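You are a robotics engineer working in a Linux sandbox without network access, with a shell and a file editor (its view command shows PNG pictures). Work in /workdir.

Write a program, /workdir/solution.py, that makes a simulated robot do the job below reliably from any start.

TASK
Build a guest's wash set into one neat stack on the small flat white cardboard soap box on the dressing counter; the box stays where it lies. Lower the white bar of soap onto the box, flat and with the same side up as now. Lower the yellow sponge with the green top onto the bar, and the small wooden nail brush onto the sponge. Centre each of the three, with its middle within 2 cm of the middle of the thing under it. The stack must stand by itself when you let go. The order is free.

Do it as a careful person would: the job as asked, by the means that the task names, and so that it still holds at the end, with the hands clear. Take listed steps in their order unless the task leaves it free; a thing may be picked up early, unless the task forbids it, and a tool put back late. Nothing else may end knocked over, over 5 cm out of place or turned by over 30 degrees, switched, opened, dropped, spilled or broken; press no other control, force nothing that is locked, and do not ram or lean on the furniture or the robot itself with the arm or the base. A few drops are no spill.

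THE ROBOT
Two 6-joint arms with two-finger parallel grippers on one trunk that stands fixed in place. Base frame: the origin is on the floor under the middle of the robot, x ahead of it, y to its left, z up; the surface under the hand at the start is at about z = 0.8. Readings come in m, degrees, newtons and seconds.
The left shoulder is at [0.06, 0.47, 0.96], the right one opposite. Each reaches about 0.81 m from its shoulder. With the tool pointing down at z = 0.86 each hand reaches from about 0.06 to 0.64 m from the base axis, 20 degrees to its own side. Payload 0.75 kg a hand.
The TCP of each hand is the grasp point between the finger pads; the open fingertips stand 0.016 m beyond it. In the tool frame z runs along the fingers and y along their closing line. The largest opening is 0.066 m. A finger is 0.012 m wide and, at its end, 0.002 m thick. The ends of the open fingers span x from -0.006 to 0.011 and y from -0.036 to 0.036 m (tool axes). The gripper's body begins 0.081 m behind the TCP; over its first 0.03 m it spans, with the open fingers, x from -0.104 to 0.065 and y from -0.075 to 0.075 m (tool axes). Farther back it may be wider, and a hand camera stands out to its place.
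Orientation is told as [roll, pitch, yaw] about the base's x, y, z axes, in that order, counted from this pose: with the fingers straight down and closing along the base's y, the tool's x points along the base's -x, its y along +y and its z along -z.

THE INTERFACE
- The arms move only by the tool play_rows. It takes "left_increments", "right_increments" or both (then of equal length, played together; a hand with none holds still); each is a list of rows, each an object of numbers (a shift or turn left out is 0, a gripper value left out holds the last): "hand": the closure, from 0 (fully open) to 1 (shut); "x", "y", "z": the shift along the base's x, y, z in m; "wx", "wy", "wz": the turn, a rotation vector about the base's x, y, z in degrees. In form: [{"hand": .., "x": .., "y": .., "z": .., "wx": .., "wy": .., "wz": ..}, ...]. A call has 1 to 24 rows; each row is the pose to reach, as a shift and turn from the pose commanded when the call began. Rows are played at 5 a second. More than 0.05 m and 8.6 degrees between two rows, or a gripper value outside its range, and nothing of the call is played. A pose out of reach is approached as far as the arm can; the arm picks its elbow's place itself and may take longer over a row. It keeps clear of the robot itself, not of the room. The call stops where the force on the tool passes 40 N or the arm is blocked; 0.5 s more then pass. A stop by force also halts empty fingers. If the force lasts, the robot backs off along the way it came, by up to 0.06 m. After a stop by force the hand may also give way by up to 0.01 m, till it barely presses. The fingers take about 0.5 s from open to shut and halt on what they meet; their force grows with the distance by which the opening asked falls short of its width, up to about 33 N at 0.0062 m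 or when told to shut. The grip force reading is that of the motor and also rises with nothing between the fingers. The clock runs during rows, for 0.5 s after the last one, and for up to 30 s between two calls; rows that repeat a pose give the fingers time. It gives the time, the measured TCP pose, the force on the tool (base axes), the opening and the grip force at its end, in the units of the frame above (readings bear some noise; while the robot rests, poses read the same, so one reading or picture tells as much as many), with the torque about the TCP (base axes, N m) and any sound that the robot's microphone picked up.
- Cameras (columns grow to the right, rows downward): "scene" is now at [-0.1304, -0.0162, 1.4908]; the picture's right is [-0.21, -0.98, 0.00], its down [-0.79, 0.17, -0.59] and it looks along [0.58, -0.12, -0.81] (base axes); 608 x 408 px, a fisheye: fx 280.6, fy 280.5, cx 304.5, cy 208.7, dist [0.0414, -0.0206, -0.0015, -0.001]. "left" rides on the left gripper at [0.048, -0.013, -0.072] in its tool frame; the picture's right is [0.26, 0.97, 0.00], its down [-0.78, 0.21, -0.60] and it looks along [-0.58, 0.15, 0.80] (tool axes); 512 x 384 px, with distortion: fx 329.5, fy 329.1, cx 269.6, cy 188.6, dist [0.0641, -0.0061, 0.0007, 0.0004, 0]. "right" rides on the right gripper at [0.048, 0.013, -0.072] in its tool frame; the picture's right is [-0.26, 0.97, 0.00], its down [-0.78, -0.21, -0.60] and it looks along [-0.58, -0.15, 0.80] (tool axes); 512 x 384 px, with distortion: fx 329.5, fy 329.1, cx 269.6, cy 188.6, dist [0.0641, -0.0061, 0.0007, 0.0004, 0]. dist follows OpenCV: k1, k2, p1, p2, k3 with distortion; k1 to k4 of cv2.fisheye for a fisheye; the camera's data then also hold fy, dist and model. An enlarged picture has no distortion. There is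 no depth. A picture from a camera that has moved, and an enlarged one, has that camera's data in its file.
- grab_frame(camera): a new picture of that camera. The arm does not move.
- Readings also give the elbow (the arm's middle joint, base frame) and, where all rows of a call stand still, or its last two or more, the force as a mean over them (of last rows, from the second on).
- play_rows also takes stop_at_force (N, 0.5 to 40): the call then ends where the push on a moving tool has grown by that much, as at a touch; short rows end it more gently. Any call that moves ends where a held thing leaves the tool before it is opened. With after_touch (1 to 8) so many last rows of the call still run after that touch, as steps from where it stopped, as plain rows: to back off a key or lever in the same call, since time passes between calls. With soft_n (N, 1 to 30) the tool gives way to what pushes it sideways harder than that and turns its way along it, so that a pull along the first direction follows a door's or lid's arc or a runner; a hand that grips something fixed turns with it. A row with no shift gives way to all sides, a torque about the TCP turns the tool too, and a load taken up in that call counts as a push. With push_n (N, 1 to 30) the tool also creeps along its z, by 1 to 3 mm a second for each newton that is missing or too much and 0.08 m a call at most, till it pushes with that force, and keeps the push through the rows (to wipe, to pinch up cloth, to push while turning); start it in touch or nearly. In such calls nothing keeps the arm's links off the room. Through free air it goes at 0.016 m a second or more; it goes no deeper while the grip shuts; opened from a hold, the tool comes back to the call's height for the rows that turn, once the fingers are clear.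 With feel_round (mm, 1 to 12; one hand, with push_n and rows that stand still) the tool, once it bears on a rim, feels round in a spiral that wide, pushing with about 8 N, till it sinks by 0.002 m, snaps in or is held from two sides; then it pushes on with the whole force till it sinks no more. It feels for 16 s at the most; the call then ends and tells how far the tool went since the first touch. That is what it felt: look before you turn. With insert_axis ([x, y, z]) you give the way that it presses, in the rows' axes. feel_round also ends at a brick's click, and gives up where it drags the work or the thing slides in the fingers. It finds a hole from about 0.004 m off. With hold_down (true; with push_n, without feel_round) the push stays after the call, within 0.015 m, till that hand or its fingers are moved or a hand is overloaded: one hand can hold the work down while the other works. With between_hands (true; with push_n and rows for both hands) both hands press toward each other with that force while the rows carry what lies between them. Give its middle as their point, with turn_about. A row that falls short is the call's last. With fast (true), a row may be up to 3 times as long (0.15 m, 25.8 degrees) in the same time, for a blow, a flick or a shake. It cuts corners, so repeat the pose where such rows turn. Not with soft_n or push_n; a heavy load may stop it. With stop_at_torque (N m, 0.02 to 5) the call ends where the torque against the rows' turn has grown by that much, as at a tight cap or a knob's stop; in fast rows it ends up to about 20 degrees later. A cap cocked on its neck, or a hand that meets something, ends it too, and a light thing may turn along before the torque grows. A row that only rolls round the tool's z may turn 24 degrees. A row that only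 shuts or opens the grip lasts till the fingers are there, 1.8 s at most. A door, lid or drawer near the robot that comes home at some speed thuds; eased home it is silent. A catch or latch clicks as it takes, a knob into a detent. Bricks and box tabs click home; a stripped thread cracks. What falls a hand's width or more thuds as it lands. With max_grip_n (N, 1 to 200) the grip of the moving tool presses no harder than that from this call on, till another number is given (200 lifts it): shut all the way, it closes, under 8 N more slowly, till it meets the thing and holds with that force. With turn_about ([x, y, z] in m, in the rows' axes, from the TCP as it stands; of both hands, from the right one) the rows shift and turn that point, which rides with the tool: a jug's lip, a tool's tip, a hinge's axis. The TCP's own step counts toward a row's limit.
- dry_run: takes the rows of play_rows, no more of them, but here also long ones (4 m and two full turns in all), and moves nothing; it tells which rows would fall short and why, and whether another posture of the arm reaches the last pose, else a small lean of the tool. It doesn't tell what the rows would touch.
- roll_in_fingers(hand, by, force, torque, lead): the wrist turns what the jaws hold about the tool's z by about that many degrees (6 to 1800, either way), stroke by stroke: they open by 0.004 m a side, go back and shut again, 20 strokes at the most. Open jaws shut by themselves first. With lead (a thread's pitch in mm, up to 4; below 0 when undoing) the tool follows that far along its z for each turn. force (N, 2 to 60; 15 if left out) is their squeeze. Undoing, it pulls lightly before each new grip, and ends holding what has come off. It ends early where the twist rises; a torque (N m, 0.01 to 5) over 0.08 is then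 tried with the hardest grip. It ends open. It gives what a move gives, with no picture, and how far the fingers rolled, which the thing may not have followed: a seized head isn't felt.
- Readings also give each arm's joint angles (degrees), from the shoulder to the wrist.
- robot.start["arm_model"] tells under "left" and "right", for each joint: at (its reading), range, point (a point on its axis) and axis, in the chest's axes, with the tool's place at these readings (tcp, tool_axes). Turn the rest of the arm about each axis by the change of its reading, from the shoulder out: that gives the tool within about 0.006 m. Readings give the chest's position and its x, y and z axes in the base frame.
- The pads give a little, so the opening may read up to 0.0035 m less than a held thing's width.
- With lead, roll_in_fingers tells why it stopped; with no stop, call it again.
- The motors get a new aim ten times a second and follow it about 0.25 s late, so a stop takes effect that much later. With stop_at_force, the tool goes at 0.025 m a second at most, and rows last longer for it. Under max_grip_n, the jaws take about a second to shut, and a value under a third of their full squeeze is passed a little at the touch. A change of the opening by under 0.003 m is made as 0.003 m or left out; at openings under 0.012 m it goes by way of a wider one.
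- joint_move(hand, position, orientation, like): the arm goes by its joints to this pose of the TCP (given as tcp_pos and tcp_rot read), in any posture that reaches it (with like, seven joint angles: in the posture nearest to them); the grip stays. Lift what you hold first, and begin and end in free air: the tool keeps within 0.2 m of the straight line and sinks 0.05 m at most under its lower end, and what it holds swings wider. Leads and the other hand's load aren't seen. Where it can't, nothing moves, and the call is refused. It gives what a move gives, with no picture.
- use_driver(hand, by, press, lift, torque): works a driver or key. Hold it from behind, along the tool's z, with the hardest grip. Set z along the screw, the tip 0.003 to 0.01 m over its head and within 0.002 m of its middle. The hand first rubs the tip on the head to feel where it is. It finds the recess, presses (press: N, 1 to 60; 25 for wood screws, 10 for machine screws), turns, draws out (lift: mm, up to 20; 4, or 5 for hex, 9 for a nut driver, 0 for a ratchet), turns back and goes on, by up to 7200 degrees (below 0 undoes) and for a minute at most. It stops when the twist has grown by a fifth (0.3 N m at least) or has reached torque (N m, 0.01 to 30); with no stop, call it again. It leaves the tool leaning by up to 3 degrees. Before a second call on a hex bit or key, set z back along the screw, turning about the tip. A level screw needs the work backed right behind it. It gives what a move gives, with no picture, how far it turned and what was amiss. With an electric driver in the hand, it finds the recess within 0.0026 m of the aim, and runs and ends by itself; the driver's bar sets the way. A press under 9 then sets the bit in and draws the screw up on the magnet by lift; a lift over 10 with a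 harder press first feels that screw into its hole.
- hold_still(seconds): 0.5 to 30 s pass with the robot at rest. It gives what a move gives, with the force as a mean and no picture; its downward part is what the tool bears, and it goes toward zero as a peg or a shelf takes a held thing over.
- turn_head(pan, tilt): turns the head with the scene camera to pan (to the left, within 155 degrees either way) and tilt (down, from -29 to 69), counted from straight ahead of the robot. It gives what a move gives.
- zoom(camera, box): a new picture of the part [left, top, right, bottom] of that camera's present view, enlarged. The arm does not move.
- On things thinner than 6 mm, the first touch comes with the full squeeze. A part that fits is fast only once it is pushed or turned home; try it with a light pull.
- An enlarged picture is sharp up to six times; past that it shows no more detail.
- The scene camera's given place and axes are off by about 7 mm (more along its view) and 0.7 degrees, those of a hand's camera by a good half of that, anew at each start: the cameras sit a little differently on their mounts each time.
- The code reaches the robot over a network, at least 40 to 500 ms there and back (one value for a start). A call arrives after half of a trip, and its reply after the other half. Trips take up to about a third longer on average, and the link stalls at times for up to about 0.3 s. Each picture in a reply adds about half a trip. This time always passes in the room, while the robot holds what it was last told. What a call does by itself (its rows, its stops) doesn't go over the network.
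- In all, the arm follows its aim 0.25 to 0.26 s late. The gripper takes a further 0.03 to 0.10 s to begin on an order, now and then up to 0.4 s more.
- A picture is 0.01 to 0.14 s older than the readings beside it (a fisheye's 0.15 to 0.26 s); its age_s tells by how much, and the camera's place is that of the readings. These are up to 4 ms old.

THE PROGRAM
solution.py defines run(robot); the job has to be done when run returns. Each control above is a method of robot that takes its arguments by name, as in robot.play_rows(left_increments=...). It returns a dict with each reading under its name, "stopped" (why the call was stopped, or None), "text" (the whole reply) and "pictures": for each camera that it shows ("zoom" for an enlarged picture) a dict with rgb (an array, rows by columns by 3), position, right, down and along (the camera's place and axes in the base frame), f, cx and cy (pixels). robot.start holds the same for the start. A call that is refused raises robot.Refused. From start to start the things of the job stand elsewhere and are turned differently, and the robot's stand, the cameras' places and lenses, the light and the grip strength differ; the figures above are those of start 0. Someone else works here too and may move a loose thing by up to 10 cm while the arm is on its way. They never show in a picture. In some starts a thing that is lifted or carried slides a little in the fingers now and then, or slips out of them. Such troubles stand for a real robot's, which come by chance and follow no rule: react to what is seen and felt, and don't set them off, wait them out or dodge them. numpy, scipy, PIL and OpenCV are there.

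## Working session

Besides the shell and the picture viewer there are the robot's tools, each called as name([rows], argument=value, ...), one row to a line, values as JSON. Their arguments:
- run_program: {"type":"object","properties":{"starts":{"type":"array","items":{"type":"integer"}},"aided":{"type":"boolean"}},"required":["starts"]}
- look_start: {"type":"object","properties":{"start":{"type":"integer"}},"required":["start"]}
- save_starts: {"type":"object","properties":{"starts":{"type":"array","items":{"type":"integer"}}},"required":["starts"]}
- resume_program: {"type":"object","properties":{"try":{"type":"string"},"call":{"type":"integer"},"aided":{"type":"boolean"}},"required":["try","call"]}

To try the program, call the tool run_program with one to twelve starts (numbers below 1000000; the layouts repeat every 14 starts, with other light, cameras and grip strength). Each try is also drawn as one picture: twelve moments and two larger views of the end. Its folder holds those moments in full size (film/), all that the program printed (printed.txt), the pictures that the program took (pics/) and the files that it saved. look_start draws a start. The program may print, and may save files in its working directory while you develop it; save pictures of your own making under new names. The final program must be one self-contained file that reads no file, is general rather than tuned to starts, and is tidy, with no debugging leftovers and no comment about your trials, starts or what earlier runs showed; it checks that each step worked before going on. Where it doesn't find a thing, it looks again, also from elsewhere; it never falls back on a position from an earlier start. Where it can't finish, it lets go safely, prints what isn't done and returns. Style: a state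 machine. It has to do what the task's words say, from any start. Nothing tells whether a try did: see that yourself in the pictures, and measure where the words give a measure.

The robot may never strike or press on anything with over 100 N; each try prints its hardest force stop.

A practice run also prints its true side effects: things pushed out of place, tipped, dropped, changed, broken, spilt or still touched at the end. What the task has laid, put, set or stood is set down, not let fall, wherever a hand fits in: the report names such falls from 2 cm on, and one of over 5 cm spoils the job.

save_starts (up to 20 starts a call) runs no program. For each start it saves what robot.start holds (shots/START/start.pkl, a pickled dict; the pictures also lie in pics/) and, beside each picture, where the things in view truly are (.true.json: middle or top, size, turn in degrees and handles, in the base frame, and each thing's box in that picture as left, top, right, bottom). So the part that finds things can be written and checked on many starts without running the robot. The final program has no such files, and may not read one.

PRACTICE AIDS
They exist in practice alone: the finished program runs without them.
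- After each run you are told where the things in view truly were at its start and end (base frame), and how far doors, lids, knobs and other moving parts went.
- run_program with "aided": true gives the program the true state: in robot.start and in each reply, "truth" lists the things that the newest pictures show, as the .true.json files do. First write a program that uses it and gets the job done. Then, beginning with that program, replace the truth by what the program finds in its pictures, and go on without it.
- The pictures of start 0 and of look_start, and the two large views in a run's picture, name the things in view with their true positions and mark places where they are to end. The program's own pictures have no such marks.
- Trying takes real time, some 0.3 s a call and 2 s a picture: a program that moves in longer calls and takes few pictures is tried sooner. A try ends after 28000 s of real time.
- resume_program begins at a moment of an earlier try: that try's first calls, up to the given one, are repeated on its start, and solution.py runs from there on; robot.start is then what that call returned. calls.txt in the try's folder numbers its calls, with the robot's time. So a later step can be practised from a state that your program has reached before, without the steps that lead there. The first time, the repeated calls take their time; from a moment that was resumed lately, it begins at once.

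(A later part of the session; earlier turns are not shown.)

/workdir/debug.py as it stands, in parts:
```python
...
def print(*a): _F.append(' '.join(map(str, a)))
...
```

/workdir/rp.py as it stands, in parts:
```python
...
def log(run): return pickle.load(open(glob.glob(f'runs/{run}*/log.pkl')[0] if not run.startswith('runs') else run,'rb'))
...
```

```bash
cd /workdir && cat src/p3_survey.py src/p4_plan.py
```

```text
# ------------------------------------------------------------------------------------ survey

CELL = 0.0025
GRID_X = np.arange(0.2, 0.7, CELL)
GRID_Y = np.arange(-0.4, 0.5, CELL)


def from_above(view, image, z):
    """An image of a view, laid out on the level plane at z: rows along x, columns along y."""
    plane = np.stack(np.broadcast_arrays(GRID_X[:, None], GRID_Y[None, :], z), axis=-1)
    return view.sample(image, view.project(plane))


def regions(view, things):
    """The pixels in which each thing should show, given those in front of it."""
    order = sorted(things, key=lambda name: (round(things[name].z, 2), -things[name].x))
    labels = np.full((view.height, view.width), -1)
    for index, name in enumerate(order):
        labels[view.silhouette(SHAPES[name].vertices, things[name].frame) > 0] = index
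    return {name: (labels == index) & (view.hidden == 0) for index, name in enumerate(order)}


def colour_match(view, name, region):
    """How well a region has a thing's colour, from 0 to 1; lettering speaks against the soap."""
    if not region.any():
        return 0.0
    match = view.maps[SHAPES[name].colour][region].mean()
    return float(match - (inked(view, region) if name == "soap" else 0.0))


def inked(view, region):
    core = cv2.erode(region.astype(np.uint8), np.ones((int(np.sqrt(region.sum()) / 3) + 1,) * 2)) > 0
    return float(view.maps["print"][core].mean()) if core.any() else 0.0


def carried(group, origin, target):
    """A group of things after the rigid move that takes the spot origin to target."""
    rotation = turn(UP * (target.yaw - origin.yaw))
    return {name: Spot(*(rotation @ (spot.point - origin.point) + target.point), spot.yaw + target.yaw - origin.yaw)
            for name, spot in group.items()}


def candidates(view, group, count=3):
    """The likeliest places of a pile of things, by matching its outline all over the counter."""
    base = next(iter(group.values()))
    level = (base.z + max(spot.z + SHAPES[name].size[2] for name, spot in group.items())) / 2
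    ray = base.point - view.position
    maps = {name: from_above(view, view.maps[SHAPES[name].colour] * (1 - view.hidden), level) for name in group}
    yaws = np.arange(0, 180 if len(group) == 1 else 360, 15) + base.yaw
    scores = []
    for yaw in yaws:
        labels = np.zeros((97, 97), np.uint8)
        for index, (name, spot) in enumerate(carried(group, base, Spot(0, 0, base.z, yaw)).items(), 1):
            points = SHAPES[name].vertices @ spot.frame[0].T + spot.point
            flat = (points + np.outer(level - points[:, 2], ray / ray[2]))[:, 1::-1] / CELL + 48
            cv2.fillConvexPoly(labels, np.int32(cv2.convexHull(flat.astype(np.float32)) * 8), index, shift=3)
        score = 0
        for index, name in enumerate(group, 1):
            inside = np.float32(labels == index)
            ring = cv2.dilate(inside, np.ones((7, 7))) * (labels == 0)
            score = score + cv2.filter2D(maps[name], -1, inside - 2 * ring, borderType=cv2.BORDER_CONSTANT)
        scores.append(score / np.count_nonzero(labels))
    best, turned = np.max(scores, axis=0), np.argmax(scores, axis=0)
    for _ in range(count):
        row, column = np.unravel_index(np.argmax(best), best.shape)
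        if best[row, column] < 0.25:
            return
        yield carried(group, base, Spot(GRID_X[row], GRID_Y[column], base.z, yaws[turned[row, column]]))
        cv2.circle(best, (int(column), int(row)), 16, 0, -1)


def refine(view, group, spans):
    """Fit a pile of things to a view, first as one body, then each by itself."""
    base = next(iter(group.values()))

    def together(values):
        return carried(group, base, base.moved(*values))

    def singly(values):
        return {name: spot.moved(*change) for (name, spot), change in zip(group.items(), values.reshape(-1, 3))}

    for spots_of, sigmas in ((together, [0.01, 0.01, 10]), (singly, [0.003, 0.003, 3] * len(group))):
        values, _, support = fit(view, SHAPES, lambda v: {name: spot.frame for name, spot in spots_of(v).items()},
                                 np.zeros(len(sigmas)), np.diag(np.power(sigmas, -2.0)), spans)
        group = spots_of(values)
    return group, support


def likeness(view, group, support):
    """How sure it is, from 0 to 1, that a fitted pile is what the picture shows."""
    shown, top = regions(view, group), list(group)[-1]
    areas = [shown[name].sum() + 1 for name in group]
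    match = np.average([colour_match(view, name, shown[name]) for name in group], weights=areas)
    blank = 1 - ramp(inked(view, shown[top]), 0.1, 0.4) if top == "box" else 0.0
    return (min(match, colour_match(view, top, shown[top])) + confirmed(support) - blank) / 2


def locate(view, group):
    """Find a pile of things (bottom first) on the counter; None where nothing fits."""
    best, best_likeness = None, 0.65
    for guess in candidates(view, group):
        found, support = refine(view, guess, (8, 5, 3, 3))
        if likeness(view, found, support) > best_likeness:
            best, best_likeness = found, likeness(view, found, support)
    return best


def rests_on(spot, name, below):
    """Whether a spot's middle is over the top of the named thing at the spot below."""
    local = (spot.point - below.point) @ below.frame[0]
    return bool(np.all(np.abs(local[:2]) < np.array(SHAPES[name].size[:2]) / 2))


def interpret(view, pile):
    """Where the four things are, given that the stack may be the expected pile or a lower part of it."""
    hidden, best, best_area = view.hidden, {}, 0.0
    for height in range(len(pile), 0, -1):
        view.hidden = hidden
        things = locate(view, {name: pile[name] for name in LAYERS[:height]})
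        if things is None or not all(rests_on(things[upper], lower, things[lower])
                                     for lower, upper in zip(LAYERS, LAYERS[1:height])):
            continue
        for name in LAYERS[height:]:
            view.hidden = view.hidden | np.any(list(regions(view, things).values()), axis=0)
            loose = locate(view, {name: Spot(0.42, 0.0, COUNTER_Z, 0.0)})
            if loose and not rests_on(loose[name], "box", things["box"]):
                things.update(loose)
        view.hidden = hidden
        area = sum(region.sum() * (2 * colour_match(view, name, region) - 1)
                   for name, region in regions(view, things).items())
        if (len(things), area) > (len(best), best_area):
            best, best_area = things, area
    view.hidden = hidden
    return best


def distance_to(cells):
    return cv2.distanceTransform(np.uint8(~cells), cv2.DIST_L2, 5) * CELL


def clutter_and_edge(view, things):
    """For each cell of the grid, the distance to other belongings and to the counter's front edge."""
    covered = np.any(list(regions(view, things).values()), axis=0)
    covered = cv2.dilate(from_above(view, np.float32(covered), COUNTER_Z), np.ones((13, 13))) > 0
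    bare = from_above(view, view.maps["counter"] * (view.maps["print"] < 0.9), COUNTER_Z) > 0.5
    edge = GRID_X[front_edge(from_above(view, view.tones[2], COUNTER_Z), things)]
    inland = np.broadcast_to(GRID_X[:, None] - edge, bare.shape)
    return distance_to(~bare & ~covered & (inland > 0.02)), inland


def front_edge(light, things):
    """The grid row of the counter's front edge: the farthest long line before the nearest thing."""
    steps = np.abs(gaussian_filter1d(light, 1, axis=0, order=1))
    lines = np.median(maximum_filter1d(steps, 5, axis=0)[:, np.abs(GRID_Y) < 0.25], axis=1)
    lines[GRID_X > min(spot.x for spot in things.values())] = 0
    return int(np.flatnonzero(lines >= min(0.02, lines.max()))[-1])


# ---------------------------------------------------------------------------------- planning

SHOULDERS = {"left": np.array([0.06, 0.47, 0.96]), "right": np.array([0.06, -0.47, 0.96])}
ARM_LENGTH = 0.606
WRIST_LENGTH = 0.2
FINGERTIP = 0.016
FULL_OPENING = 0.066
CLUTTER_TOP = COUNTER_Z + 0.06
LEANS = (0, 10, 20, 28, 35)
HOVER = 0.085
MOVE_COST = 3.0


@dataclass(frozen=True)
class Grip:
    """How a thing is taken: the opening beforehand, the fingertips' height on it, and the force."""
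    opening: float
    tips: float
    force: float


GRIPS = {"soap": Grip(0.066, 0.007, 200), "sponge": Grip(0.066, 0.008, 6), "brush": Grip(0.056, 0.012, 200)}


def grasp_pose(name, spot, lean):
    """The tool's pose for taking a thing across its width, with the hand headed as the spot is."""
    return attitude(spot.yaw, lean), spot.point + UP * grasp_height(name, lean)


def grasp_height(name, lean):
    return GRIPS[name].tips + FINGERTIP * np.cos(np.radians(lean))


def finger(sign, opening, length):
    """Vertices of the outer part of a finger, in the tool's frame."""
    return np.array([[x, sign * (opening / 2 + y), FINGERTIP - back] for back in (0.0, length)
                     for x in (-0.0014 - 0.33 * back, 0.0085 + 0.22 * back)
                     for y in (0.078 * back, 0.002 + 0.38 * back)])


def hand_points(opening):
    """Points on the outside of the fingers and the gripper's body, in the tool's frame."""
    fingers = [finger(sign, opening, length)[[5, 7]] for sign in (1, -1) for length in np.arange(0, 0.08, 0.014)]
    body = [*product((-0.035, 0.035), np.linspace(-0.075, 0.075, 7), [-0.075]),
            *product([0.067], (-0.025, 0.0, 0.025), [-0.068]),
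            *product((-0.07, -0.104), (-0.04, 0.0, 0.04), (-0.1, -0.14))]
    return np.vstack([*fingers, body])


def posture(side, axes, point):
    """The shoulder's distance to the wrist, the wrist's heading from it, and its bend and twist."""
    offset = point - WRIST_LENGTH * axes[..., 2] - SHOULDERS[side]
    stretch = np.linalg.norm(offset, axis=-1)
    heading = np.arctan2(offset[..., 1], offset[..., 0])
    pitch = np.arcsin(offset[..., 2] / stretch) - np.arccos(np.minimum(stretch / ARM_LENGTH, 1))
    forearm = np.stack([np.cos(heading) * np.cos(pitch), np.sin(heading) * np.cos(pitch), np.sin(pitch)], axis=-1)
    x, y, z = np.einsum("...i,...ij->j...", forearm, axes)
    return stretch, np.degrees(heading), np.degrees(np.arccos(z)), np.degrees(np.arctan2(y, -x))


def look_up(grid, points):
    rows = np.clip(np.rint((points[..., 0] - GRID_X[0]) / CELL).astype(int), 0, len(GRID_X) - 1)
    columns = np.clip(np.rint((points[..., 1] - GRID_Y[0]) / CELL).astype(int), 0, len(GRID_Y) - 1)
    return grid[rows, columns]


@dataclass(frozen=True)
class Obstacle:
    """Something upright: each grid cell's distance to its footprint, and its top."""
    distance: np.ndarray
    top: float

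    @classmethod
    def of(cls, name, spot):
        cells = np.stack(np.broadcast_arrays(GRID_X[:, None] - spot.x, GRID_Y[None, :] - spot.y), axis=-1)
        outside = np.abs(cells @ spot.frame[0][:2, :2]) - np.array(SHAPES[name].size[:2]) / 2
        return cls(np.linalg.norm(np.maximum(outside, 0), axis=-1), spot.z + SHAPES[name].size[2])

    def clearance(self, points):
        return np.hypot(look_up(self.distance, points), np.maximum(points[..., 2] - self.top, 0)).min(axis=-1)


@dataclass(frozen=True)
class Move:
    """One arm takes a thing from one spot to another; the spots' headings are those of the hand."""
    name: str
    side: str
    lean: float
    source: Spot
    target: Spot


class Planner:
    """Rates ways of moving the things by the strain on the arms and the room around the hands."""

    def __init__(self, clutter, inland):
        self.clutter, self.inland = Obstacle(clutter, CLUTTER_TOP), inland
        self.holds = list(product(SHOULDERS, LEANS))

    def hold_costs(self, name, spots, obstacles):
        """The cost of each way of holding a thing (rows) at each of the spots (columns)."""
        yaws = np.array([spot.yaw for spot in spots])
        points = np.array([spot.point for spot in spots])
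        costs = {}
        for lean in LEANS:
            axes, tcp = attitude(yaws, lean), points + UP * grasp_height(name, lean)
            hand = np.einsum("nij,kj->nki", axes, hand_points(GRIPS[name].opening)) + tcp[:, None]
            room = np.min([obstacle.clearance(hand) for obstacle in obstacles], axis=0)
            crowding = 2 * ramp(room, 0.03, 0.01) ** 2 + 20 * ramp(room, 0.01, 0.0) ** 2
            crowding += ramp(self.clutter.clearance(hand), 0.015, 0.0)
            for side in SHOULDERS:
                stretch, _, bend, twist = posture(side, axes, tcp + UP * HOVER)
                strain = (ramp(stretch, 0.555, 0.585) ** 2 + 60 * ramp(stretch, 0.585, 0.615) ** 2
                          + 60 * ramp(np.abs(twist), 150, 185) ** 2 + 60 * ramp(bend, 112, 135) ** 2)
                costs[side, lean] = crowding + strain + 0.5 * ((lean - 20) / 20) ** 2
        return np.array([costs[hold] for hold in self.holds])

    def free_spots(self, name, obstacles):
        """Spots on the bare counter where a thing could be set down, each with its cost."""
        spots = [Spot(x, y, COUNTER_Z, yaw) for x in GRID_X[32:140:6] for y in GRID_Y[60:300:6]
                 if min(look_up(grid, np.array([x, y])) for grid in
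                        (self.inland, self.clutter.distance, *(other.distance for other in obstacles))) > 0.03
                 for yaw in range(0, 180, 15)]
        length, width, _ = SHAPES[name].size
        rim = np.array(list(product(np.linspace(-length, length, 5) / 2, (-width / 2, 0, width / 2), [0.0])))
        rims = np.array([rim @ spot.frame[0].T + spot.point for spot in spots]).reshape(-1, len(rim), 3)
        room = np.min([other.clearance(rims) for other in (self.clutter, *obstacles)], axis=0)
        room = np.minimum(room, look_up(self.inland, rims).min(axis=1))
        costs = 2 * ramp(room, 0.045, 0.015) ** 2 + 10 * ramp(room, 0.018, 0.008)
        return [spot for spot, space in zip(spots, room) if space > 0.008], costs[room > 0.008]

    def best_holds(self, name, spots, obstacles):
        """For each hold and spot, the cost of the better way round, and whether that is the flipped one."""
        both = [self.hold_costs(name, [spot.moved(0, 0, flip) for spot in spots], obstacles) for flip in (0, 180)]
        return np.min(both, axis=0), 180 * np.argmin(both, axis=0)

    def ways(self, name, things, pile):
        """The cheapest way onto the pile directly and by way of free spots, each as (cost, first move)."""
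        source = things[name]
        loose = [Obstacle.of(other, spot) for other, spot in things.items() if other != name and other not in pile]
        obstacles = loose + [Obstacle.of(other, spot) for other, spot in pile.items()]
        skews = np.arange(-90, 90, 10)
        goals = [next_spot(pile).moved(0, 0, skew) for skew in skews]
        take, take_flip = self.best_holds(name, [source], obstacles)
        put, put_flip = self.best_holds(name, goals, obstacles)
        put = put + np.sqrt(np.abs(skews)) * 1.5
        spots, spot_costs = self.free_spots(name, obstacles)
        rest, rest_flip = self.best_holds(name, spots, obstacles)
        onward = spot_costs + MOVE_COST + (rest + put.min(axis=1, keepdims=True)).min(axis=0)
        onward = np.minimum(onward, spot_costs + MOVE_COST + (rest + (rest + onward).min(axis=1, keepdims=True)).min(axis=0))
        for ends, costs, flips in ((goals, take + put, put_flip), (spots, take + rest + onward, rest_flip)):
            hold, end = np.unravel_index(np.argmin(costs), costs.shape)
            yield MOVE_COST + costs[hold, end], Move(
                name, *self.holds[hold], source.moved(0, 0, take_flip[hold, 0]), ends[end].moved(0, 0, flips[hold, end]))

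    def next_move(self, things, pile):
        return min(self.ways(LAYERS[len(pile)], things, pile), key=lambda way: way[0])


def next_spot(pile):
    """Where the next thing belongs on a pile: over the top one's middle, in line with it.

    The sponge rocks on the soap's domed top, so the brush goes over the soap's ridge to balance it.
    """
    name, spot = list(pile.items())[-1]
    if name == "sponge":
        across = pile["soap"].frame[0][:, 1]
        spot = spot.moved(*across[:2] * np.clip((pile["soap"].point - spot.point) @ across, -0.008, 0.008))
    return replace(spot, z=spot.z + SHAPES[name].size[2])
```

```bash
cd /workdir && cat src/p5_arm.py src/p6_job.py
```

```text
# -------------------------------------------------------------------------------------- arms

class Trouble(Exception):
    """A step did not go as it should."""


class Rig:
    """The robot with its latest readings and the pose that each arm was last told."""

    def __init__(self, robot):
        self.robot, self.readings = robot, dict(robot.start)
        self.commands = {side: self.pose(side) for side in SHOULDERS}

    def pose(self, side):
        return attitude(*self.readings[f"{side}_tcp_rot"][::-1]), np.array(self.readings[f"{side}_tcp_pos"])

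    def call(self, control, **arguments):
        try:
            reply = getattr(self.robot, control)(**arguments)
        except self.robot.Refused as refusal:
            raise Trouble(f"{control} was refused: {refusal}") from refusal
        self.readings.update(reply)
        if reply.get("stopped"):
            self.commands = {side: self.pose(side) for side in SHOULDERS}
            raise Trouble(f"a move was stopped: {reply['stopped']}")
        return reply

    def picture(self, control, **arguments):
        return next(iter(self.call(control, **arguments)["pictures"].values()))


class Arm:
    """One arm's moves and its hand camera."""

    def __init__(self, rig, side):
        self.rig, self.side = rig, side
        self.camera_offset = np.zeros(3)
        self.counter = None

    @property
    def pose(self):
        return self.rig.pose(self.side)

    @property
    def command(self):
        return self.rig.commands[self.side]

    @property
    def opening(self):
        return self.rig.readings[f"{self.side}_gripper_width"]

    def play(self, poses, opening=None, **options):
        for first in range(0, len(poses), 18):
            batch, (axes, point) = poses[first:first + 18], self.command
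            rows = [dict(zip(("x", "y", "z", "wx", "wy", "wz"),
                             map(float, [*(pose[1] - point), *turn_vector(pose[0] @ axes.T)]))) for pose in batch]
            if opening is not None:
                rows[0]["hand"] = float(np.clip(1 - opening / FULL_OPENING, 0, 1))
            self.rig.call("play_rows", **{f"{self.side}_increments": rows}, **options)
            self.rig.commands[self.side] = batch[-1]

    def set_opening(self, opening, force=200):
        self.play([self.command] * 4, opening, max_grip_n=force)

    def glide(self, goal, pace=0.012):
        """A short straight move of the command, at so many m a row."""
        self.play(straight(self.command, goal, pace) + [goal])

    def creep(self, goal, climb, stuck=False):
        """A small exact move: the shoulder alone climbs, and the wrist alone points the hand at the goal.

        The elbow rests and the shoulder keeps one direction, so their friction does not bend the path.
        A shoulder that has just reversed may be stuck, and is then not counted on to follow.
        """
        shoulder = SHOULDERS[self.side]
        radius = (self.pose[1] - shoulder) * [1, 1, 0]
        rotation = turn(np.degrees(np.cross(radius, UP) * climb / (radius @ radius)))
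        tilt = rotation, shoulder - rotation @ shoulder
        axes, point = self.pose if stuck else compose(tilt, self.pose)
        along = axes[:, 2]
        aim = along[:2] + np.clip((goal[1] - point)[:2], -0.008, 0.008) / WRIST_LENGTH
        swivel = np.degrees(np.cross(along, np.append(aim, -np.sqrt(1 - aim @ aim))))
        swivel += along * np.clip((turn_vector(goal[0] @ axes.T) - swivel)[2] / along[2], -4, 4)
        axes, point = compose(tilt, self.command)
        wrist, axes = point - WRIST_LENGTH * axes[:, 2], turn(swivel) @ axes
        self.glide((axes, wrist + WRIST_LENGTH * axes[:, 2]), 0.006)

    def rise(self, height):
        """Straight up from where the hand is."""
        start = self.pose
        for _ in range(14):
            risen = self.pose[1][2] - start[1][2]
            if risen > height:
                break
            self.creep(start, 0.008 if risen < 0.012 else 0.012, stuck=risen < 0.002)
            print("  up", ((self.pose[1] - start[1]) @ attitude(angles_of(start[0])[0]) * [1e3, 1e3, -1e3]).round(1))

    def travel(self, goal, obstacles, load=None):
        """A long move that passes over the obstacles with the hand and with the points of its load."""
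        points = hand_points(self.opening) if load is None else np.vstack([hand_points(self.opening), load])
        poses = self.swing(self.command, goal)
        floors = []
        for axes, point in poses:
            body = points @ axes.T + point
            floors.append(point[2] + max(np.max(
                obstacle.top + 0.035 - body[:, 2], initial=-1.0, where=look_up(obstacle.distance, body) < 0.03)
                for obstacle in obstacles))
        floors = np.minimum(np.maximum.accumulate(floors), np.maximum.accumulate(floors[::-1])[::-1])
        floors = maximum_filter1d(floors, 3)
        rows = [self.command]
        for pose in [raised(pose, max(0.0, floor - pose[1][2])) for pose, floor in zip(poses, floors)]:
            rows += straight(rows[-1], pose, 0.025)
        self.play(rows[1:] + rows[-1:])

    def swing(self, start, goal):
        """Poses between two, the wrist going straight and turning the way that its stop allows."""
        ends = []
        for axes, point in (start, goal):
            heading, angles = posture(self.side, axes, point)[1], angles_of(axes)
            angles[0] = heading + wrap(angles[0] - heading)
            ends.append(np.array([*(point - WRIST_LENGTH * axes[:, 2])[:2], point[2], *angles]))
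        change = ends[1] - ends[0]
        length = np.linalg.norm(change[:3]) + 0.1 * np.radians(abs(change[3]))
        poses = []
        for state in np.linspace(*ends, int(max(length / 0.022, np.linalg.norm(change[3:]) / 7.5)) + 2):
            axes = attitude(*state[3:])
            poses.append((axes, state[:3] + WRIST_LENGTH * axes[:, 2] * [1, 1, 0]))
        return poses

    def park(self, obstacles):
        """Go to the side, out of the head camera's sight, with the wrist's twist much as it is."""
        heading = posture(self.side, *self.command)[1]
        twist = np.clip(wrap(angles_of(self.command[0])[0] - heading), -150, 150)
        point = np.array([0.30, 0.9 * SHOULDERS[self.side][1], 1.04])
        self.travel((attitude(posture(self.side, attitude(0), point)[1] + twist), point), obstacles)

    def anchor(self):
        """Tell the arm its commanded pose outright, so that later shifts count from a known one."""
        axes, point = self.command
        self.rig.call("joint_move", hand=self.side, position=point.tolist(), orientation=angles_of(axes)[::-1].tolist(),
                      like=list(self.rig.readings[f"{self.side}_joint angles"]))

    def calibrate(self):
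        """Find where the hand camera sits on its mount from the open fingers in its picture."""
        view = View(self.rig.picture("grab_frame", camera=self.side))
        axes, point = self.pose
        fingers = {sign: Shape((), "dark", finger(sign, self.opening, 0.035)) for sign in (1, -1)}
        offset, _, support = fit(view, fingers, lambda shift: dict.fromkeys(fingers, (axes, point + axes @ shift)),
                                 np.zeros(3), np.eye(3) / 0.004 ** 2, (30, 20, 12, 6, 3, 3))
        self.camera_offset = offset
        return min(share.confirmed for share in support.values()) > 0.45

    def look(self):
        picture = self.rig.picture("grab_frame", camera=self.side)
        view = View(picture, -self.pose[0] @ self.camera_offset, self.counter)
        for sign in (1, -1):
            view.hidden |= cv2.dilate(view.silhouette(finger(sign, self.opening, 0.068), self.pose), np.ones((7, 7)))
        if self.counter is None:
            self.counter = view.counter
        return view


def straight(start, goal, pace):
    """Evenly spaced poses after start, up to goal."""
    shift, twist = goal[1] - start[1], turn_vector(goal[0] @ start[0].T)
    count = int(max(np.linalg.norm(shift) / pace, np.linalg.norm(twist) / 8)) + 1
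    return [(turn(twist * share) @ start[0], start[1] + shift * share) for share in np.arange(1, count + 1) / count]


def motion(values, centre):
    """The frame that turns about a centre by values[3:6] degrees and shifts by values[:3]."""
    rotation = turn(values[3:6])
    return rotation, centre + values[:3] - rotation @ centre


class Sighting:
    """Follows a pile in the hand camera, and so learns how far the hand is from where it reads."""

    def __init__(self, arm, pile, others):
        self.arm, self.pile, self.others = arm, pile, others
        self.error, self.covariance = np.zeros(6), np.diag(np.square([0.02, 0.02, 0.008, 4, 4, 5]))
        self.locked = False

    def true(self, pose):
        return turn(self.error[3:]) @ pose[0], pose[1] + self.error[:3]

    def reading(self, pose):
        return turn(self.error[3:]).T @ pose[0], pose[1] - self.error[:3]

    def update(self):
        view = self.arm.look()
        if self.locked:
            self.covariance += np.diag(np.square([0.002, 0.002, 0.002, 0.7, 0.7, 0.7]))
            fits = [self._fit(view, self.error, (24, 14, 8, 5, 3, 3))]
        else:
            fits = [self._fit(view, start, (24, 24, 14, 8, 5, 3, 3)) for start in self._guesses(view)]
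        sureness, error, covariance = max(fits, key=lambda result: result[0], default=(0.0, None, None))
        if sureness < (0.35 if self.locked else 0.65):
            raise Trouble(f"the {list(self.pile)[-1]} is not where it was")
        self.error, self.covariance, self.locked = error, covariance, True

    def _guesses(self, view):
        name, spot = list(self.pile.items())[-1]
        for guess in candidates(view, {name: spot}):
            if guess[name].distance(spot) < 0.06:
                yield np.array([*(spot.point - guess[name].point), 0, 0, 0])

    def _fit(self, view, start, spans):
        centre, lower = self.arm.pose[1], list(self.pile)[:-1]

        def spots_of(values):
            return {**self.pile, **{name: self.pile[name].moved(*change)
                                    for name, change in zip(lower, values[6:].reshape(-1, 3))}}

        def frames_of(values, spots=None):
            back = inverse(motion(values, centre))
            return {name: compose(back, spot.frame) for name, spot in (spots or spots_of(values)).items()}

        slack = np.zeros(3 * len(lower))
        information = block_diag(np.linalg.inv(self.covariance), *[np.diag(np.power([0.003, 0.003, 4], -2.0))] * len(lower))
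        beside = [(SHAPES[name], frame) for name, frame in frames_of(start, self.others).items()] if self.others else []
        values, posterior, support = fit(view, SHAPES, frames_of, np.append(self.error, slack), information, spans,
                                         np.append(start, slack), beside)
        sureness = confirmed(support) if self.locked else likeness(
            view.shifted(motion(values, centre)), spots_of(values), support)
        return sureness, values[:6], np.linalg.inv(posterior)[:6, :6]


def held_frame(arm, name, expected):
    """Where a held thing sits in the tool's frame, from the hand camera; None if it does not show."""
    view = arm.look()

    def frames_of(values):
        return {name: compose(arm.pose, compose(motion(values, np.zeros(3)), expected))}

    information = np.diag(np.power([0.006, 0.0005, 0.005, 2, 6, 1.5], -2.0))
    values, _, support = fit(view, SHAPES, frames_of, np.zeros(6), information, (40, 24, 14, 8, 5, 3, 3))
    return compose(motion(values, np.zeros(3)), expected) if support[name].confirmed > 0.4 else None


# ------------------------------------------------------------------------------ state machine

class State(Enum):
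    PREPARE = auto()
    SURVEY = auto()
    PLAN = auto()
    AIM = auto()
    APPROACH = auto()
    GRASP = auto()
    CARRY = auto()
    LOWER = auto()
    RELEASE = auto()
    RETREAT = auto()
    DONE = auto()


class Job:
    """Each state is a method that does one step, checks it and names the next state."""

    def __init__(self, robot):
        self.rig = Rig(robot)
        self.arms = {side: Arm(self.rig, side) for side in SHOULDERS}
        self.things, self.pile = {}, {"box": Spot(0.45, 0.1, COUNTER_Z, 0.0)}
        self.planner = self.move = self.arm = self.sighting = self.aimed = self.held = None

    def run(self):
        state = State.PREPARE
        while state is not State.DONE:
            try:
                state = getattr(self, state.name.lower())()
            except Trouble as trouble:
                print(f"{state.name}: {trouble}")
                self.troubles = getattr(self, "troubles", 0) + 1
                if self.troubles > 4 or self.held is not None:
                    return
                self.arm.glide(raised(self.arm.command, 0.05))
                state = State.RETREAT

    def obstacles(self, without=None):
        return [self.planner.clutter] + [Obstacle.of(name, spot) for name, spot in self.things.items() if name != without]

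    def others(self, group):
        return {name: spot for name, spot in self.things.items() if name not in group}

    def prepare(self):
        self.rig.call("turn_head", pan=4, tilt=48)
        for arm in self.arms.values():
            arm.park([Obstacle(np.zeros((len(GRID_X), len(GRID_Y))), COUNTER_Z + 0.1)])
            arm.anchor()
            arm.calibrate()
        return State.SURVEY

    def survey(self):
        view = View(self.rig.picture("zoom", camera="scene", box=[185, 130, 425, 290]))
        self.things = interpret(view, self.pile)
        if "box" in self.things:
            u, v = View(self.rig.picture("grab_frame", camera="scene")).project(self.things["box"].point + UP * 0.055)
            _LOG.append(("close", self.rig.picture("zoom", camera="scene", box=[int(u) - 45, int(v) - 45, int(u) + 45, int(v) + 45]), _sp(self.things), dict(_T)))
        if len(self.things) < 4:
            print("missing", self.things)
            return State.DONE
        self.pile = {name: self.things[name] for name in LAYERS if name == "box" or self.things[name].z > COUNTER_Z}
        self.planner = self.planner or Planner(*clutter_and_edge(view, self.things))
        return State.DONE if len(self.pile) == 4 else State.PLAN

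    def plan(self):
        self.move = self.planner.next_move(self.things, self.pile)[1]
        self.arm, self.aimed = self.arms[self.move.side], None
        return State.AIM if self.move.target.z > COUNTER_Z else State.APPROACH

    def settle_over(self, sighting, goal, height):
        """Find a pile from above, then come down to a height over a goal pose on it."""
        arm = self.arm
        arm.travel(raised(goal, height + 0.035), self.obstacles())
        sighting.update()
        arm.glide(sighting.reading(raised(goal, height + 0.035)))
        sighting.update()
        arm.glide(sighting.reading(raised(goal, height)))
        sighting.update()

    def aim(self):
        """Measure the pile with the empty hand, from the posture in which it will set the thing down."""
        move, arm = self.move, self.arm
        goal = grasp_pose(move.name, move.target, move.lean)
        self.aimed = Sighting(arm, self.pile, self.others(self.pile))
        self.settle_over(self.aimed, goal, 0.025)
        pose = self.aimed.reading(goal)
        arm.creep(pose, min(0.0, pose[1][2] + 0.012 - arm.pose[1][2]))
        self.aimed.update()
        arm.rise(0.02)
        return State.APPROACH

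    def approach(self):
        """Come down around the thing, steered by the hand camera."""
        move, arm = self.move, self.arm
        goal = grasp_pose(move.name, move.source, move.lean)
        group = {move.name: self.things[move.name]}
        self.sighting = sighting = Sighting(arm, group, self.others(group))
        arm.set_opening(GRIPS[move.name].opening)
        self.settle_over(sighting, goal, HOVER - 0.035)
        for height, tolerance in ((0.04, 0.003), (0.031, 0.0008), (0.02, 0.002), (0.009, 0.003), (0.0, 0.004)):
            for _ in range(5):
                pose = sighting.reading(goal)
                arm.creep(pose, min(0.0, pose[1][2] + height - arm.pose[1][2]))
                sighting.update()
                miss = (sighting.true(arm.pose)[1] - goal[1] - UP * height) @ move.source.frame[0]
                print("  miss", height, (miss * 1000).round(1), angles_of(sighting.true(arm.pose)[0]) - angles_of(goal[0]))
                if abs(miss[1]) < tolerance and miss[2] < 0.003:
                    break
        return State.GRASP

    def grasp(self):
        move, arm = self.move, self.arm
        axes, point = compose(inverse(self.sighting.true(arm.pose)), move.source.frame)
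        self.held = axes, point - [0, (point + axes[:, 2] * SHAPES[move.name].size[2] / 2)[1], 0]
        arm.set_opening(0.0, GRIPS[move.name].force)
        arm.rise(0.015)
        self.held = held_frame(arm, move.name, self.held) or self.held
        return State.CARRY

    def release_pose(self):
        pose = compose(self.move.target.frame, inverse(self.held))
        return (self.aimed or self.sighting).reading(pose)

    def carry(self):
        move, arm = self.move, self.arm
        load = SHAPES[move.name].vertices[::3] @ self.held[0].T + self.held[1]
        arm.travel(raised(self.release_pose(), 0.048), self.obstacles(move.name), load)
        self.held = held_frame(arm, move.name, self.held) or self.held
        return State.LOWER

    def lower(self):
        arm, move = self.arm, self.move
        arm.glide(raised(self.release_pose(), 0.014))
        self.held = held_frame(arm, move.name, self.held) or self.held
        goal = self.release_pose()
        for _ in range(5):
            arm.creep(goal, min(0.0, goal[1][2] + 0.009 - arm.pose[1][2]))
            miss = arm.pose[1] - goal[1]
            print("  hov", (miss * 1000).round(1), angles_of(arm.pose[0]) - angles_of(goal[0]))
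            if np.linalg.norm(miss[:2]) < 0.001 and miss[2] < 0.012:
                break
        lag, pressed = arm.pose[1][2] - arm.command[1][2], 0.0
        for _ in range(12):
            arm.creep(goal if pressed < 0.002 else arm.pose, -0.003, stuck=pressed >= 0.002)
            pressed = arm.pose[1][2] - arm.command[1][2] - lag
            print("  low", ((arm.pose[1] - goal[1]) * 1000).round(1), round(pressed * 1000, 1), self.rig.readings[arm.side + "_ft_force"])
            if pressed > 0.005 and arm.pose[1][2] < goal[1][2] + 0.007:
                break
        arm.creep(arm.pose, pressed, stuck=True)
        return State.RELEASE

    def release(self):
        move, arm = self.move, self.arm
        held_frame(arm, move.name, self.held)
        arm.set_opening(FULL_OPENING)
        held_frame(arm, move.name, self.held)
        self.held = None
        self.things[move.name] = move.target
        if move.target.z > COUNTER_Z:
            self.pile[move.name] = move.target
        arm.rise(0.032)
        return State.RETREAT

    def retreat(self):
        self.arm.park(self.obstacles())
        return State.SURVEY


def run(robot):
    Job(robot).run()
```

```bash
cd /workdir && cat debug.py rp.py exp9.py vw.py; echo ----; cat t_shape2.py; echo; cat t_plan.py; ls; ls runs 2>/dev/null | tail -30
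```

```text
# DEBUG
import pickle, sys, traceback
np.set_printoptions(suppress=True, linewidth=200, precision=1)
_N = {'soap box': 'box', 'bar of soap': 'soap', 'sponge': 'sponge', 'nail brush': 'brush'}
_T, _LOG, _F, _C = {}, [], [], []
_print = print
def print(*a): _F.append(' '.join(map(str, a)))
def _truth(rep):
    t = rep.get('truth') or []
    if isinstance(t, dict): t = t.get('things', sum([v.get('things', []) if isinstance(v, dict) else v for v in t.values() if not isinstance(v, float)], []))
    for o in t:
        if o['name'] in _N:
            if 'corners' in o:
                c = np.array(o['corners']); _C[:] = [c]
                d = min([a - b for i, a in enumerate(c) for b in c[:i]], key=lambda d: abs(np.linalg.norm(d) - 0.09))
                yaw = np.degrees(np.arctan2(d[1], d[0])); tilt = f"+{(o['top_z'] - o['centre'][2]) * 1e3 - 16:.0f}"
            else: yaw, tilt = o['yaw'], o.get('tilt')
            _T[_N[o['name']]] = (np.array(o['centre']), yaw, tilt)
def _tt(): return ' '.join(f"{n}({c[0]*1e3:.0f},{c[1]*1e3:.0f},{c[2]*1e3:.0f},y{y:.0f},t{t})" for n, (c, y, t) in _T.items())
_call = Rig.call
def call(self, control, **kw):
    self.n = getattr(self, 'n', 0) + 1
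    try: return _call(self, control, **kw)
    finally:
        _truth(self.readings)
        _LOG.append(('call', self.n, control, kw, {k: v for k, v in self.readings.items() if k not in ('pictures', 'truth', 'arm_model')}, dict(self.commands), dict(_T)))
Rig.call = call
_look = Arm.look
def look(self):
    v = _look(self); self.seen = v
    return v
Arm.look = look
def _snap(arm):
    v = arm.seen; pic = dict(v.picture); pic['rgb'] = cv2.imencode('.png', pic['rgb'])[1]
    return dict(n=arm.rig.n, pic=pic, side=arm.side, pose=arm.pose, opening=arm.opening, offset=arm.camera_offset, counter=arm.counter, truth=dict(_T))
def _sp(g): return {n: (s.x, s.y, s.z, s.yaw) for n, s in g.items()}
_fit0, _update = Sighting._fit, Sighting.update
def _fit1(self, *a):
    r = _fit0(self, *a); self.sure.append(round(float(r[0]), 2)); return r
Sighting._fit = _fit1
def update(self, *a, **k):
    before = (self.error.copy(), self.covariance.copy(), self.locked); self.sure = []; pile = _sp(self.pile)
    try: return _update(self, *a, **k)
    finally:
        _LOG.append(('sight', _snap(self.arm), pile, _sp(self.others), before, self.error.copy(), self.sure))
        print('   #%d' % self.arm.rig.n, list(self.pile)[-1], self.sure, 't', self.error[:3] * 1e3, 'w', self.error[3:], 'F', self.arm.rig.readings[self.arm.side + '_ft_force'], _tt() if VERBOSE else '')
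Sighting.update = update
_held = held_frame
def held_frame(arm, name, expected, *a):
    r = _held(arm, name, expected, *a)
    _LOG.append(('held', _snap(arm), name, expected, r))
    print('   #%d' % arm.rig.n, 'held', name, 'w', arm.opening, 'grip', arm.rig.readings[arm.side + '_grip_force'], None if r is None else ((r[1] - expected[1]) * 1e3, turn_vector(r[0] @ expected[0].T)), _tt())
    return r
_interpret = interpret
def interpret(view, pile, *a):
    r = _interpret(view, pile, *a); pic = dict(view.picture); pic['rgb'] = cv2.imencode('.png', pic['rgb'])[1]
    _LOG.append(('survey', pic, _sp(pile), _sp(r), dict(_T)))
    print('   seen', ' '.join(f"{n}({s.x*1e3:.0f},{s.y*1e3:.0f},{s.z*1e3:.0f},y{s.yaw:.0f})" for n, s in r.items()), '| true', _tt())
    return r
def _wrap(name):
    f = getattr(Job, name)
    def g(self):
        print(name.upper(), '#%d' % getattr(self.rig, 'n', 0), 't', self.rig.readings['clock'])
        r = f(self)
        if name == 'plan' and self.move:
            m = self.move; print('  MOVE', m.name, m.side, m.lean, *[f"({s.x*1e3:.0f},{s.y*1e3:.0f},{s.z*1e3:.0f},y{s.yaw:.0f})" for s in (m.source, m.target)])
        return r
    setattr(Job, name, g)
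for _s in State:
    if hasattr(Job, _s.name.lower()): _wrap(_s.name.lower())
VERBOSE = False
_run = run
def run(robot):
    _truth(robot.start)
    try: _run(robot)
    except Exception: _F.append(traceback.format_exc()); _print(traceback.format_exc()[-200:])
    open('log.txt', 'w').write('\n'.join(_F) + '\n'); pickle.dump(_LOG, open('log.pkl', 'wb'))
    _print('\n'.join(l[:160] for l in _F if not l.startswith((' ', 'Traceback')) and ' t ' not in l))
from dev import *
import glob
def log(run): return pickle.load(open(glob.glob(f'runs/{run}*/log.pkl')[0] if not run.startswith('runs') else run,'rb'))
def unpic(p): p=dict(p); p['rgb']=cv2.imdecode(p['rgb'],1); return p
class FakeArm:
    def __init__(s,sn): s.sn=sn; s.pose=sn['pose']; s.opening=sn['opening']; s.side=sn['side']; s.camera_offset=sn['offset']; s.counter=sn['counter']; s.rig=s
    def picture(s,*a,**k): return unpic(s.sn['pic'])
    def look(s): s.seen=Arm.look(s); return s.seen
def spots(d): return {n:Spot(*v) for n,v in d.items()}
def label(im,t): cv2.putText(im,t,(4,16),0,.55,(255,255,0),2); return im
def show(e):
    if e[0]=='survey':
        v=View(unpic(e[1])); return draw(v,[(SHAPES[n].vertices,s.frame) for n,s in spots(e[3]).items()])
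    a=FakeArm(e[1]); v=a.look()
    if e[0]=='sight': return label(draw(v.shifted(motion(e[5],a.pose[1])),[(SHAPES[n].vertices,s.frame) for n,s in spots(e[2]).items()]),f"#{e[1]['n']} {e[6]}")
    return label(draw(v,[(SHAPES[e[2]].vertices,compose(a.pose,e[4] or e[3]))]),f"#{e[1]['n']} held")
def pick(L,ns): return [e for e in L if e[0] in('sight','held') and e[1]['n'] in ns]

def _exp(robot):
    job = Job(robot); job.prepare(); job.survey()
    arm = job.arm = job.arms['left']
    spot = job.things['sponge']; group = {'sponge': spot}
    obstacles = job.obstacles('sponge')
    def grip_pose(corner, lean, d, tips=0.007):
        sx, sy = corner; F = spot.frame[0]
        fwd = F @ np.array([sx, sy, 0]) / np.sqrt(2)
        axes = attitude(np.degrees(np.arctan2(fwd[1], fwd[0])), lean)
        return axes, spot.point + F @ [0.048 * sx, 0.033 * sy, tips] - fwd * d - axes @ [0.0085, 0, FINGERTIP]
    def cost(corner, lean):
        axes, p = grip_pose(corner, lean, 0.027)
        st, _, bend, twist = posture('left', axes, p + UP * 0.07)
        room = min(o.clearance(hand_points(0.066) @ axes.T + p) for o in obstacles[1:])
        return 10 * (st > 0.58) + 10 * (abs(twist) > 140) - min(room, 0.03) * 100 + st
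    home = None
    for k, (lean, d, q) in enumerate([(12, .027, 4), (20, .027, 4), (20, .027, 2), (20, .027, 7), (28, .027, 4), (20, .023, 4), (12, .029, 2), (12, .029, 7)]):
        corner = min(product((1, -1), repeat=2), key=lambda c: cost(c, lean))
        goal = grip_pose(corner, lean, d)
        s = Sighting(arm, group, job.others(group))
        job.settle_over(s, goal, 0.05)
        for h in (0.038, 0.028, 0.016, 0.007, 0.0, 0.0):
            g = s.reading(goal); arm.creep(g, min(0.0, g[1][2] + h - arm.pose[1][2])); s.update()
        miss = (s.true(arm.pose)[1] - goal[1]) @ attitude(angles_of(goal[0])[0]) * [-1e3, 1e3, -1e3]
        def rel(): return np.round((_T['sponge'][0] - arm.pose[1]) @ arm.pose[0] * 1e3 - r0, 0), _T['sponge'][2], round(wrap(_T['sponge'][1] - angles_of(arm.pose[0])[0] - y0, 180)), arm.opening
        r0 = (_T['sponge'][0] - arm.pose[1]) @ arm.pose[0] * 1e3; y0 = _T['sponge'][1] - angles_of(arm.pose[0])[0]; start = arm.pose
        if home is None: home = _T['sponge'][0].copy()
        print(f'  @@ lean {lean} d {d} q {q} corner {corner} cost {cost(corner, lean):.1f} miss {miss} conf {s.sure}')
        arm.set_opening(0.0, q); a = rel()
        try:
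            arm.rise(0.05); b = rel(); arm.look(); _LOG.append(('pic', _snap(arm)))
            c = arm.command; arm.glide((turn(UP * 30) @ c[0], c[1] + [-0.03, 0, 0]), 0.025); arm.glide(c, 0.025); arm.rig.call('hold_still', seconds=8)
            print('  @@   shut', *a, 'lifted', *b, 'swung', *rel())
        except Trouble as t: print('  @@ lost', t, a); continue
        g = (start[0], start[1])
        for _ in range(12):
            arm.creep(g, max(-0.012, min(0, start[1][2] - 0.001 - arm.pose[1][2])))
            if arm.pose[1][2] < start[1][2] + 0.0005: break
        c0 = _T['sponge'][0].copy(); arm.set_opening(FULL_OPENING); c1 = _T['sponge'][0].copy()
        arm.rise(0.04)
        print('  @@   opened', (c1 - c0) * 1e3, 'left', (_T['sponge'][0] - c1) * 1e3, 'from home', (_T['sponge'][0] - home) * 1e3)
_run = _exp
import cv2,numpy as np,pickle
def sheet(ims,cols,path,gamma=0.7,scale=1.0):
    h=max(i.shape[0] for i in ims); w=max(i.shape[1] for i in ims)
    rows=(len(ims)+cols-1)//cols
    S=np.zeros((rows*h,cols*w,3),'u1')
    for k,i in enumerate(ims):
        if i.ndim==2: i=np.dstack([i]*3)
        S[k//cols*h:k//cols*h+i.shape[0],k%cols*w:k%cols*w+i.shape[1]]=i
    S=(255*(S/255)**gamma).astype('u1')
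    if scale!=1: S=cv2.resize(S,None,fx=scale,fy=scale,interpolation=cv2.INTER_AREA)
    cv2.imwrite(path,S[...,::-1])
----
from dev import *
from scipy.optimize import least_squares
from scipy.sparse import lil_matrix
import sys
items=pickle.load(open('items.pkl','rb')); D=load()
def solid(n,q):
    q=np.array(q)/1000
    if n=='soap': return rounded_solid(q[0],q[1],q[2],[(0.015+0.015*np.sin(a),q[3]*(1-np.cos(a))) for a in np.radians(np.arange(-90,91,15))])
    if n=='box': return rounded_solid(q[0],q[1],q[2],[(0,q[3]),(0.004,0),(0.034-q[4],0),(0.034,q[3])])
    if n=='sponge': return rounded_solid(q[0],q[1],q[2],[(0,q[3]),(0.003,0),(0.029,0),(0.032,q[3])])
    if n=='brush': return rounded_solid(q[0],q[1],q[2],[(q[4],q[3]),(q[4]+.004,0),(0.030,0),(0.034,q[3])])
Q={'soap':[87,57,24,12],'box':[92,62,4,2,4],'sponge':[94,63,7,1.5],'brush':[95,36,12,3,11]}
ims=[]
for n,q in Q.items():
    q=np.array(q,float); q0=q.copy(); its=[]
    for k,nn,pic,pos,hid,(F,p,_),x,s,p,R in items:
        if nn==n:
            v=View(pic,pos-pic['position']); v.hidden=hid
            its.append([v,(lambda x,F=F,p=p:(turn(x[3:]).T@F[0],p+turn(x[3:]).T@(F[1]-p-x[:3]))),x,np.array([.005]*3+[3]*3)])
    nh=len(its)
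    for k in D:
        for e in (D[k][0],D[k][-1]):
            v=View(e['pic']); c,y=e['truth'][n]
            if e is D[k][-1] and np.abs(c-D[k][0]['truth'][n][0]).max()<.002: continue
            f=lambda x,c=c,y=y:Spot(c[0]+x[0],c[1]+x[1],.8+x[2],y+x[5]).frame
            sg=np.array([.015,.015,.004,1,1,2])
            x,_,sup=fit(v,SHAPES,lambda x:{n:f(x)},np.zeros(6),np.diag(sg**-2),(25,20,12,8,5,3))
            if sup[n].confirmed>.5: its.append([v,f,x,sg])
    for span in (6,4,3):
        obs=[]; V=solid(n,q)
        for v,f,x,sg in its:
            fr=f(x); px=v.project(v.outline(V,fr)@fr[0].T+fr[1]); nr,m,st,ok=find_edges(v,SHAPES[n].colour,px,v.hidden,span); obs.append((px+nr*m[:,None])[ok&(st>.3)])
        def res(z):
            V=solid(n,z[:len(q)]); out=[]
            for j,(v,f,_,sg) in enumerate(its):
                x=z[len(q)+6*j:][:6]; fr=f(x*sg); P=v.project(V@fr[0].T+fr[1]); P=P[cv2.convexHull(P.astype('f4'),returnPoints=False).ravel()]
                E=np.roll(P,-1,0)-P; N=E[:,::-1]*[1,-1]/np.linalg.norm(E,axis=1)[:,None]
                out+=[((obs[j][:,None]-P)*N).sum(2).max(1)/1.0,x*0.5]
            return np.concatenate(out+[(z[:len(q)]-q0)/3])
        z=np.r_[q,np.ravel([i[2]/i[3] for i in its])]; S=lil_matrix((len(res(z)),len(z))); S[:,:len(q)]=1; r=0
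        for j in range(len(its)): S[r:r+len(obs[j])+6,len(q)+6*j:len(q)+6*j+6]=1; r+=len(obs[j])+6
        sol=least_squares(res,z,loss='soft_l1',f_scale=.7,jac_sparsity=S,x_scale='jac',max_nfev=25,diff_step=1e-3)
        q=sol.x[:len(q)]
        for j,i in enumerate(its): i[2]=sol.x[len(q)+6*j:][:6]*i[3]
    X=np.array([i[2] for i in its[:nh]])
    print(n,q,'med res',np.median(np.abs(sol.fun)).round(2),'n obs',np.mean([len(o) for o in obs]).round(),'mean t',X.mean(0)[:3]*1000,'sd',X.std(0)[:3]*1000,X.std(0)[3:],'scene dz',np.mean([i[2][2] for i in its[nh:]])*1000)
    ims+=[draw(v,[(solid(n,q),f(x))])[:330,80:440] for v,f,x,_ in its[:nh][5::9][:3]]
    v,f,x,_=its[-1]; u,w=v.project(f(x)[1]+[0,0,.015]).astype(int); ims.append(cv2.resize(draw(v,[(solid(n,q),f(x))])[w-55:w+55,u-60:u+60],None,fx=3,fy=3,interpolation=0))
sheet(ims,4,'v/a.png',0.9,1.0)

from dev import *
import time
D=load()
for k in D:
    v=View(D[k][0]['pic']); T=interpret(v,{'box':Spot(.45,.1,.8,0)})
    P=Planner(*clutter_and_edge(v,T)); pile={'box':T['box']}; t=time.process_time(); print(k,end=': ')
    for i in range(8):
        c,m=P.next_move(T,pile); T[m.name]=m.target
        st=lambda s:posture(m.side,*raised(grasp_pose(m.name,s,m.lean),HOVER))[0]
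        print(f'[{m.name} {m.side[0]}{m.lean} c{c:.1f} {st(m.source):.3f}/{st(m.target):.3f}',end=' ')
        if m.target.z>.81: print(f'skew {wrap(m.target.yaw-next_spot(pile).yaw,180):.0f}]',end=' '); pile[m.name]=m.target
        else: print(f'({m.target.x:.2f},{m.target.y:.2f},{m.target.yaw})]',end=' ')
        if len(pile)==4: break
    print(round(time.process_time()-t,1))
_all.py
col.py
data.py
debug.py
dev.py
err.pkl
exp1.py
exp2.py
exp3.py
exp4.py
exp5.py
exp6.py
exp7.py
exp8.py
exp9.py
items.pkl
lib0.py
lib1.py
mk.sh
pics
rp.py
runs
shots
solution.py
src
start0
t1.py
t_err.py
t_finger.py
t_joint.py
t_plan.py
t_shape.py
t_shape2.py
t_survey.py
v
vw.py
006_start23
006_start25
006_start26
006_start27
006_start4
006_start5
006_start6
006_start7
007_start7
008_start3
008_start5
008_start6
008_start7
009_start5
009_start6
010_start3
010_start5
010_start6
011_start3
011_start5
012_start3
012_start5
012_start6
012_start7
013_start3
013_start5
013_start6
013_start7
014_start5
014_start6
```

```bash
cd /workdir && cat dev.py; grep -n -i "short" runs/008_start6/calls.txt | head -3; sed -n 1,3p runs/008_start6/calls.txt | cut -c1-300; python - <<'E'
from rp import *
L=log('014_start5')
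c=[e for e in L if e[0]=='call']
print(c[40][4]['text'][:1500]); print(c[40][4].keys())
import collections
for r in ['007_start7','008_start3','008_start5','008_start6','008_start7']:
    L=log(r); print(r, collections.Counter((e[0], tuple(e[2]) if e[0]=='sight' else '') for e in L if e[0] in('sight','held')))
E
```

```text
import glob,os
_src=''.join(open(f).read() for f in sorted(glob.glob('/workdir/src/p*.py')))
open('/workdir/_all.py','w').write(_src)
from _all import *
import _all
from vw import *; from data import *
np.set_printoptions(suppress=True,linewidth=200,precision=2)
def draw(view,items,color=(255,0,0)):
    im=np.ascontiguousarray(view.picture['rgb']).copy()
    for verts,fr in items:
        px=view.project(view.outline(verts,fr,120)@fr[0].T+fr[1])
        for u,v in px:
            if 0<=u<view.width-2 and 0<=v<view.height-1: im[int(round(v)),int(round(u))]=color; im[int(round(v)),int(round(u))+1]=color
    return im
def rd(rep,side): return np.array(rep[side+'_tcp_pos']),Rotation.from_euler('xyz',rep[side+'_tcp_rot'],degrees=True).as_matrix()@np.diag([-1.,1,-1])
1 1.3 s turn_head
2 5.5 s play_rows
3 6.6 s play_rows
clock: 48.9
left_tcp_pos: [0.3986, 0.1231, 0.8986]
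left_tcp_rot: [-1.7, 13.4, 45.5]
left_ft_force: [-16.4, 12.5, -2.2]
left_moment: [-0.19, -0.36, 0.12]
left_gripper_width: 0.039
left_grip_force: 2.8
left_joint angles: [40.2, 29.0, 0.0, 80.6, 14.4, 70.3, 81.0]
left_elbow: [0.2109, 0.343, 1.193]
right_tcp_pos: [0.2994, -0.4227, 1.0369]
right_tcp_rot: [-0.5, 0.4, -42.9]
right_ft_force: [0.6, -0.1, 0.8]
right_moment: [-0.02, 0.03, -0.02]
right_gripper_width: 0.0659
right_grip_force: 0.2
right_joint angles: [11.2, -21.2, 0.0, 115.9, 0.0, 85.9, 54.0]
right_elbow: [0.0078, -0.48, 1.261]
left joints allow a turn about the tool's z of: [250.0, -90.0]
chest position: [-0.0001, 0.0001, 0.9599]
chest axes: [[1.0, 0.0, 0.0], [0.0, 1.0, 0.0], [0.0, 0.0, 1.0]]
head pan, tilt: [4.1, 48.1]
dict_keys(['stopped', 'text', 'clock', 'left_tcp_pos', 'left_tcp_rot', 'left_ft_force', 'left_moment', 'left_gripper_width', 'left_grip_force', 'left_joint angles', 'left_elbow', 'right_tcp_pos', 'right_tcp_rot', 'right_ft_force', 'right_moment', 'right_gripper_width', 'right_grip_force', 'right_joint angles', 'right_elbow', 'chest position', 'chest axes', 'head pan, tilt', "left joints allow a turn about the tool's z of", 'taken', "right joints allow a turn about the tool's z of", '2.33 times; it has an f, cx and cy of its own', '6.53 times; it has an f, cx and cy of its own', 'left_mean force', 'right_mean force'])
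007_start7 Counter({('sight', ('soap',)): 43, ('sight', ('brush',)): 10, ('sight', ('box',)): 9, ('sight', ('sponge',)): 8, ('held', ''): 6, ('sight', ('box', 'soap')): 4, ('sight', ('box', 'soap', 'sponge')): 3})
008_start3 Counter({('sight', ('soap',)): 25, ('held', ''): 25, ('sight', ('brush',)): 17, ('sight', ('sponge',)): 8, ('sight', ('box',)): 4, ('sight', ('box', 'soap')): 4, ('sight', ('box', 'soap', 'sponge')): 4})
008_start5 Counter({('held', ''): 20, ('sight', ('soap',)): 16, ('sight', ('sponge',)): 16, ('sight', ('box', 'soap')): 8, ('sight', ('brush',)): 8, ('sight', ('box',)): 4, ('sight', ('box', 'soap', 'sponge')): 4})
008_start6 Counter({('sight', ('soap',)): 21, ('held', ''): 21, ('sight', ('sponge',)): 21, ('sight', ('brush',)): 10, ('sight', ('box', 'soap')): 8, ('sight', ('box',)): 4, ('sight', ('box', 'soap', 'sponge')): 4})
008_start7 Counter({('held', ''): 15, ('sight', ('soap',)): 10, ('sight', ('sponge',)): 9, ('sight', ('brush',)): 8, ('sight', ('box', 'soap')): 5, ('sight', ('box',)): 4, ('sight', ('box', 'soap', 'sponge')): 4})
```

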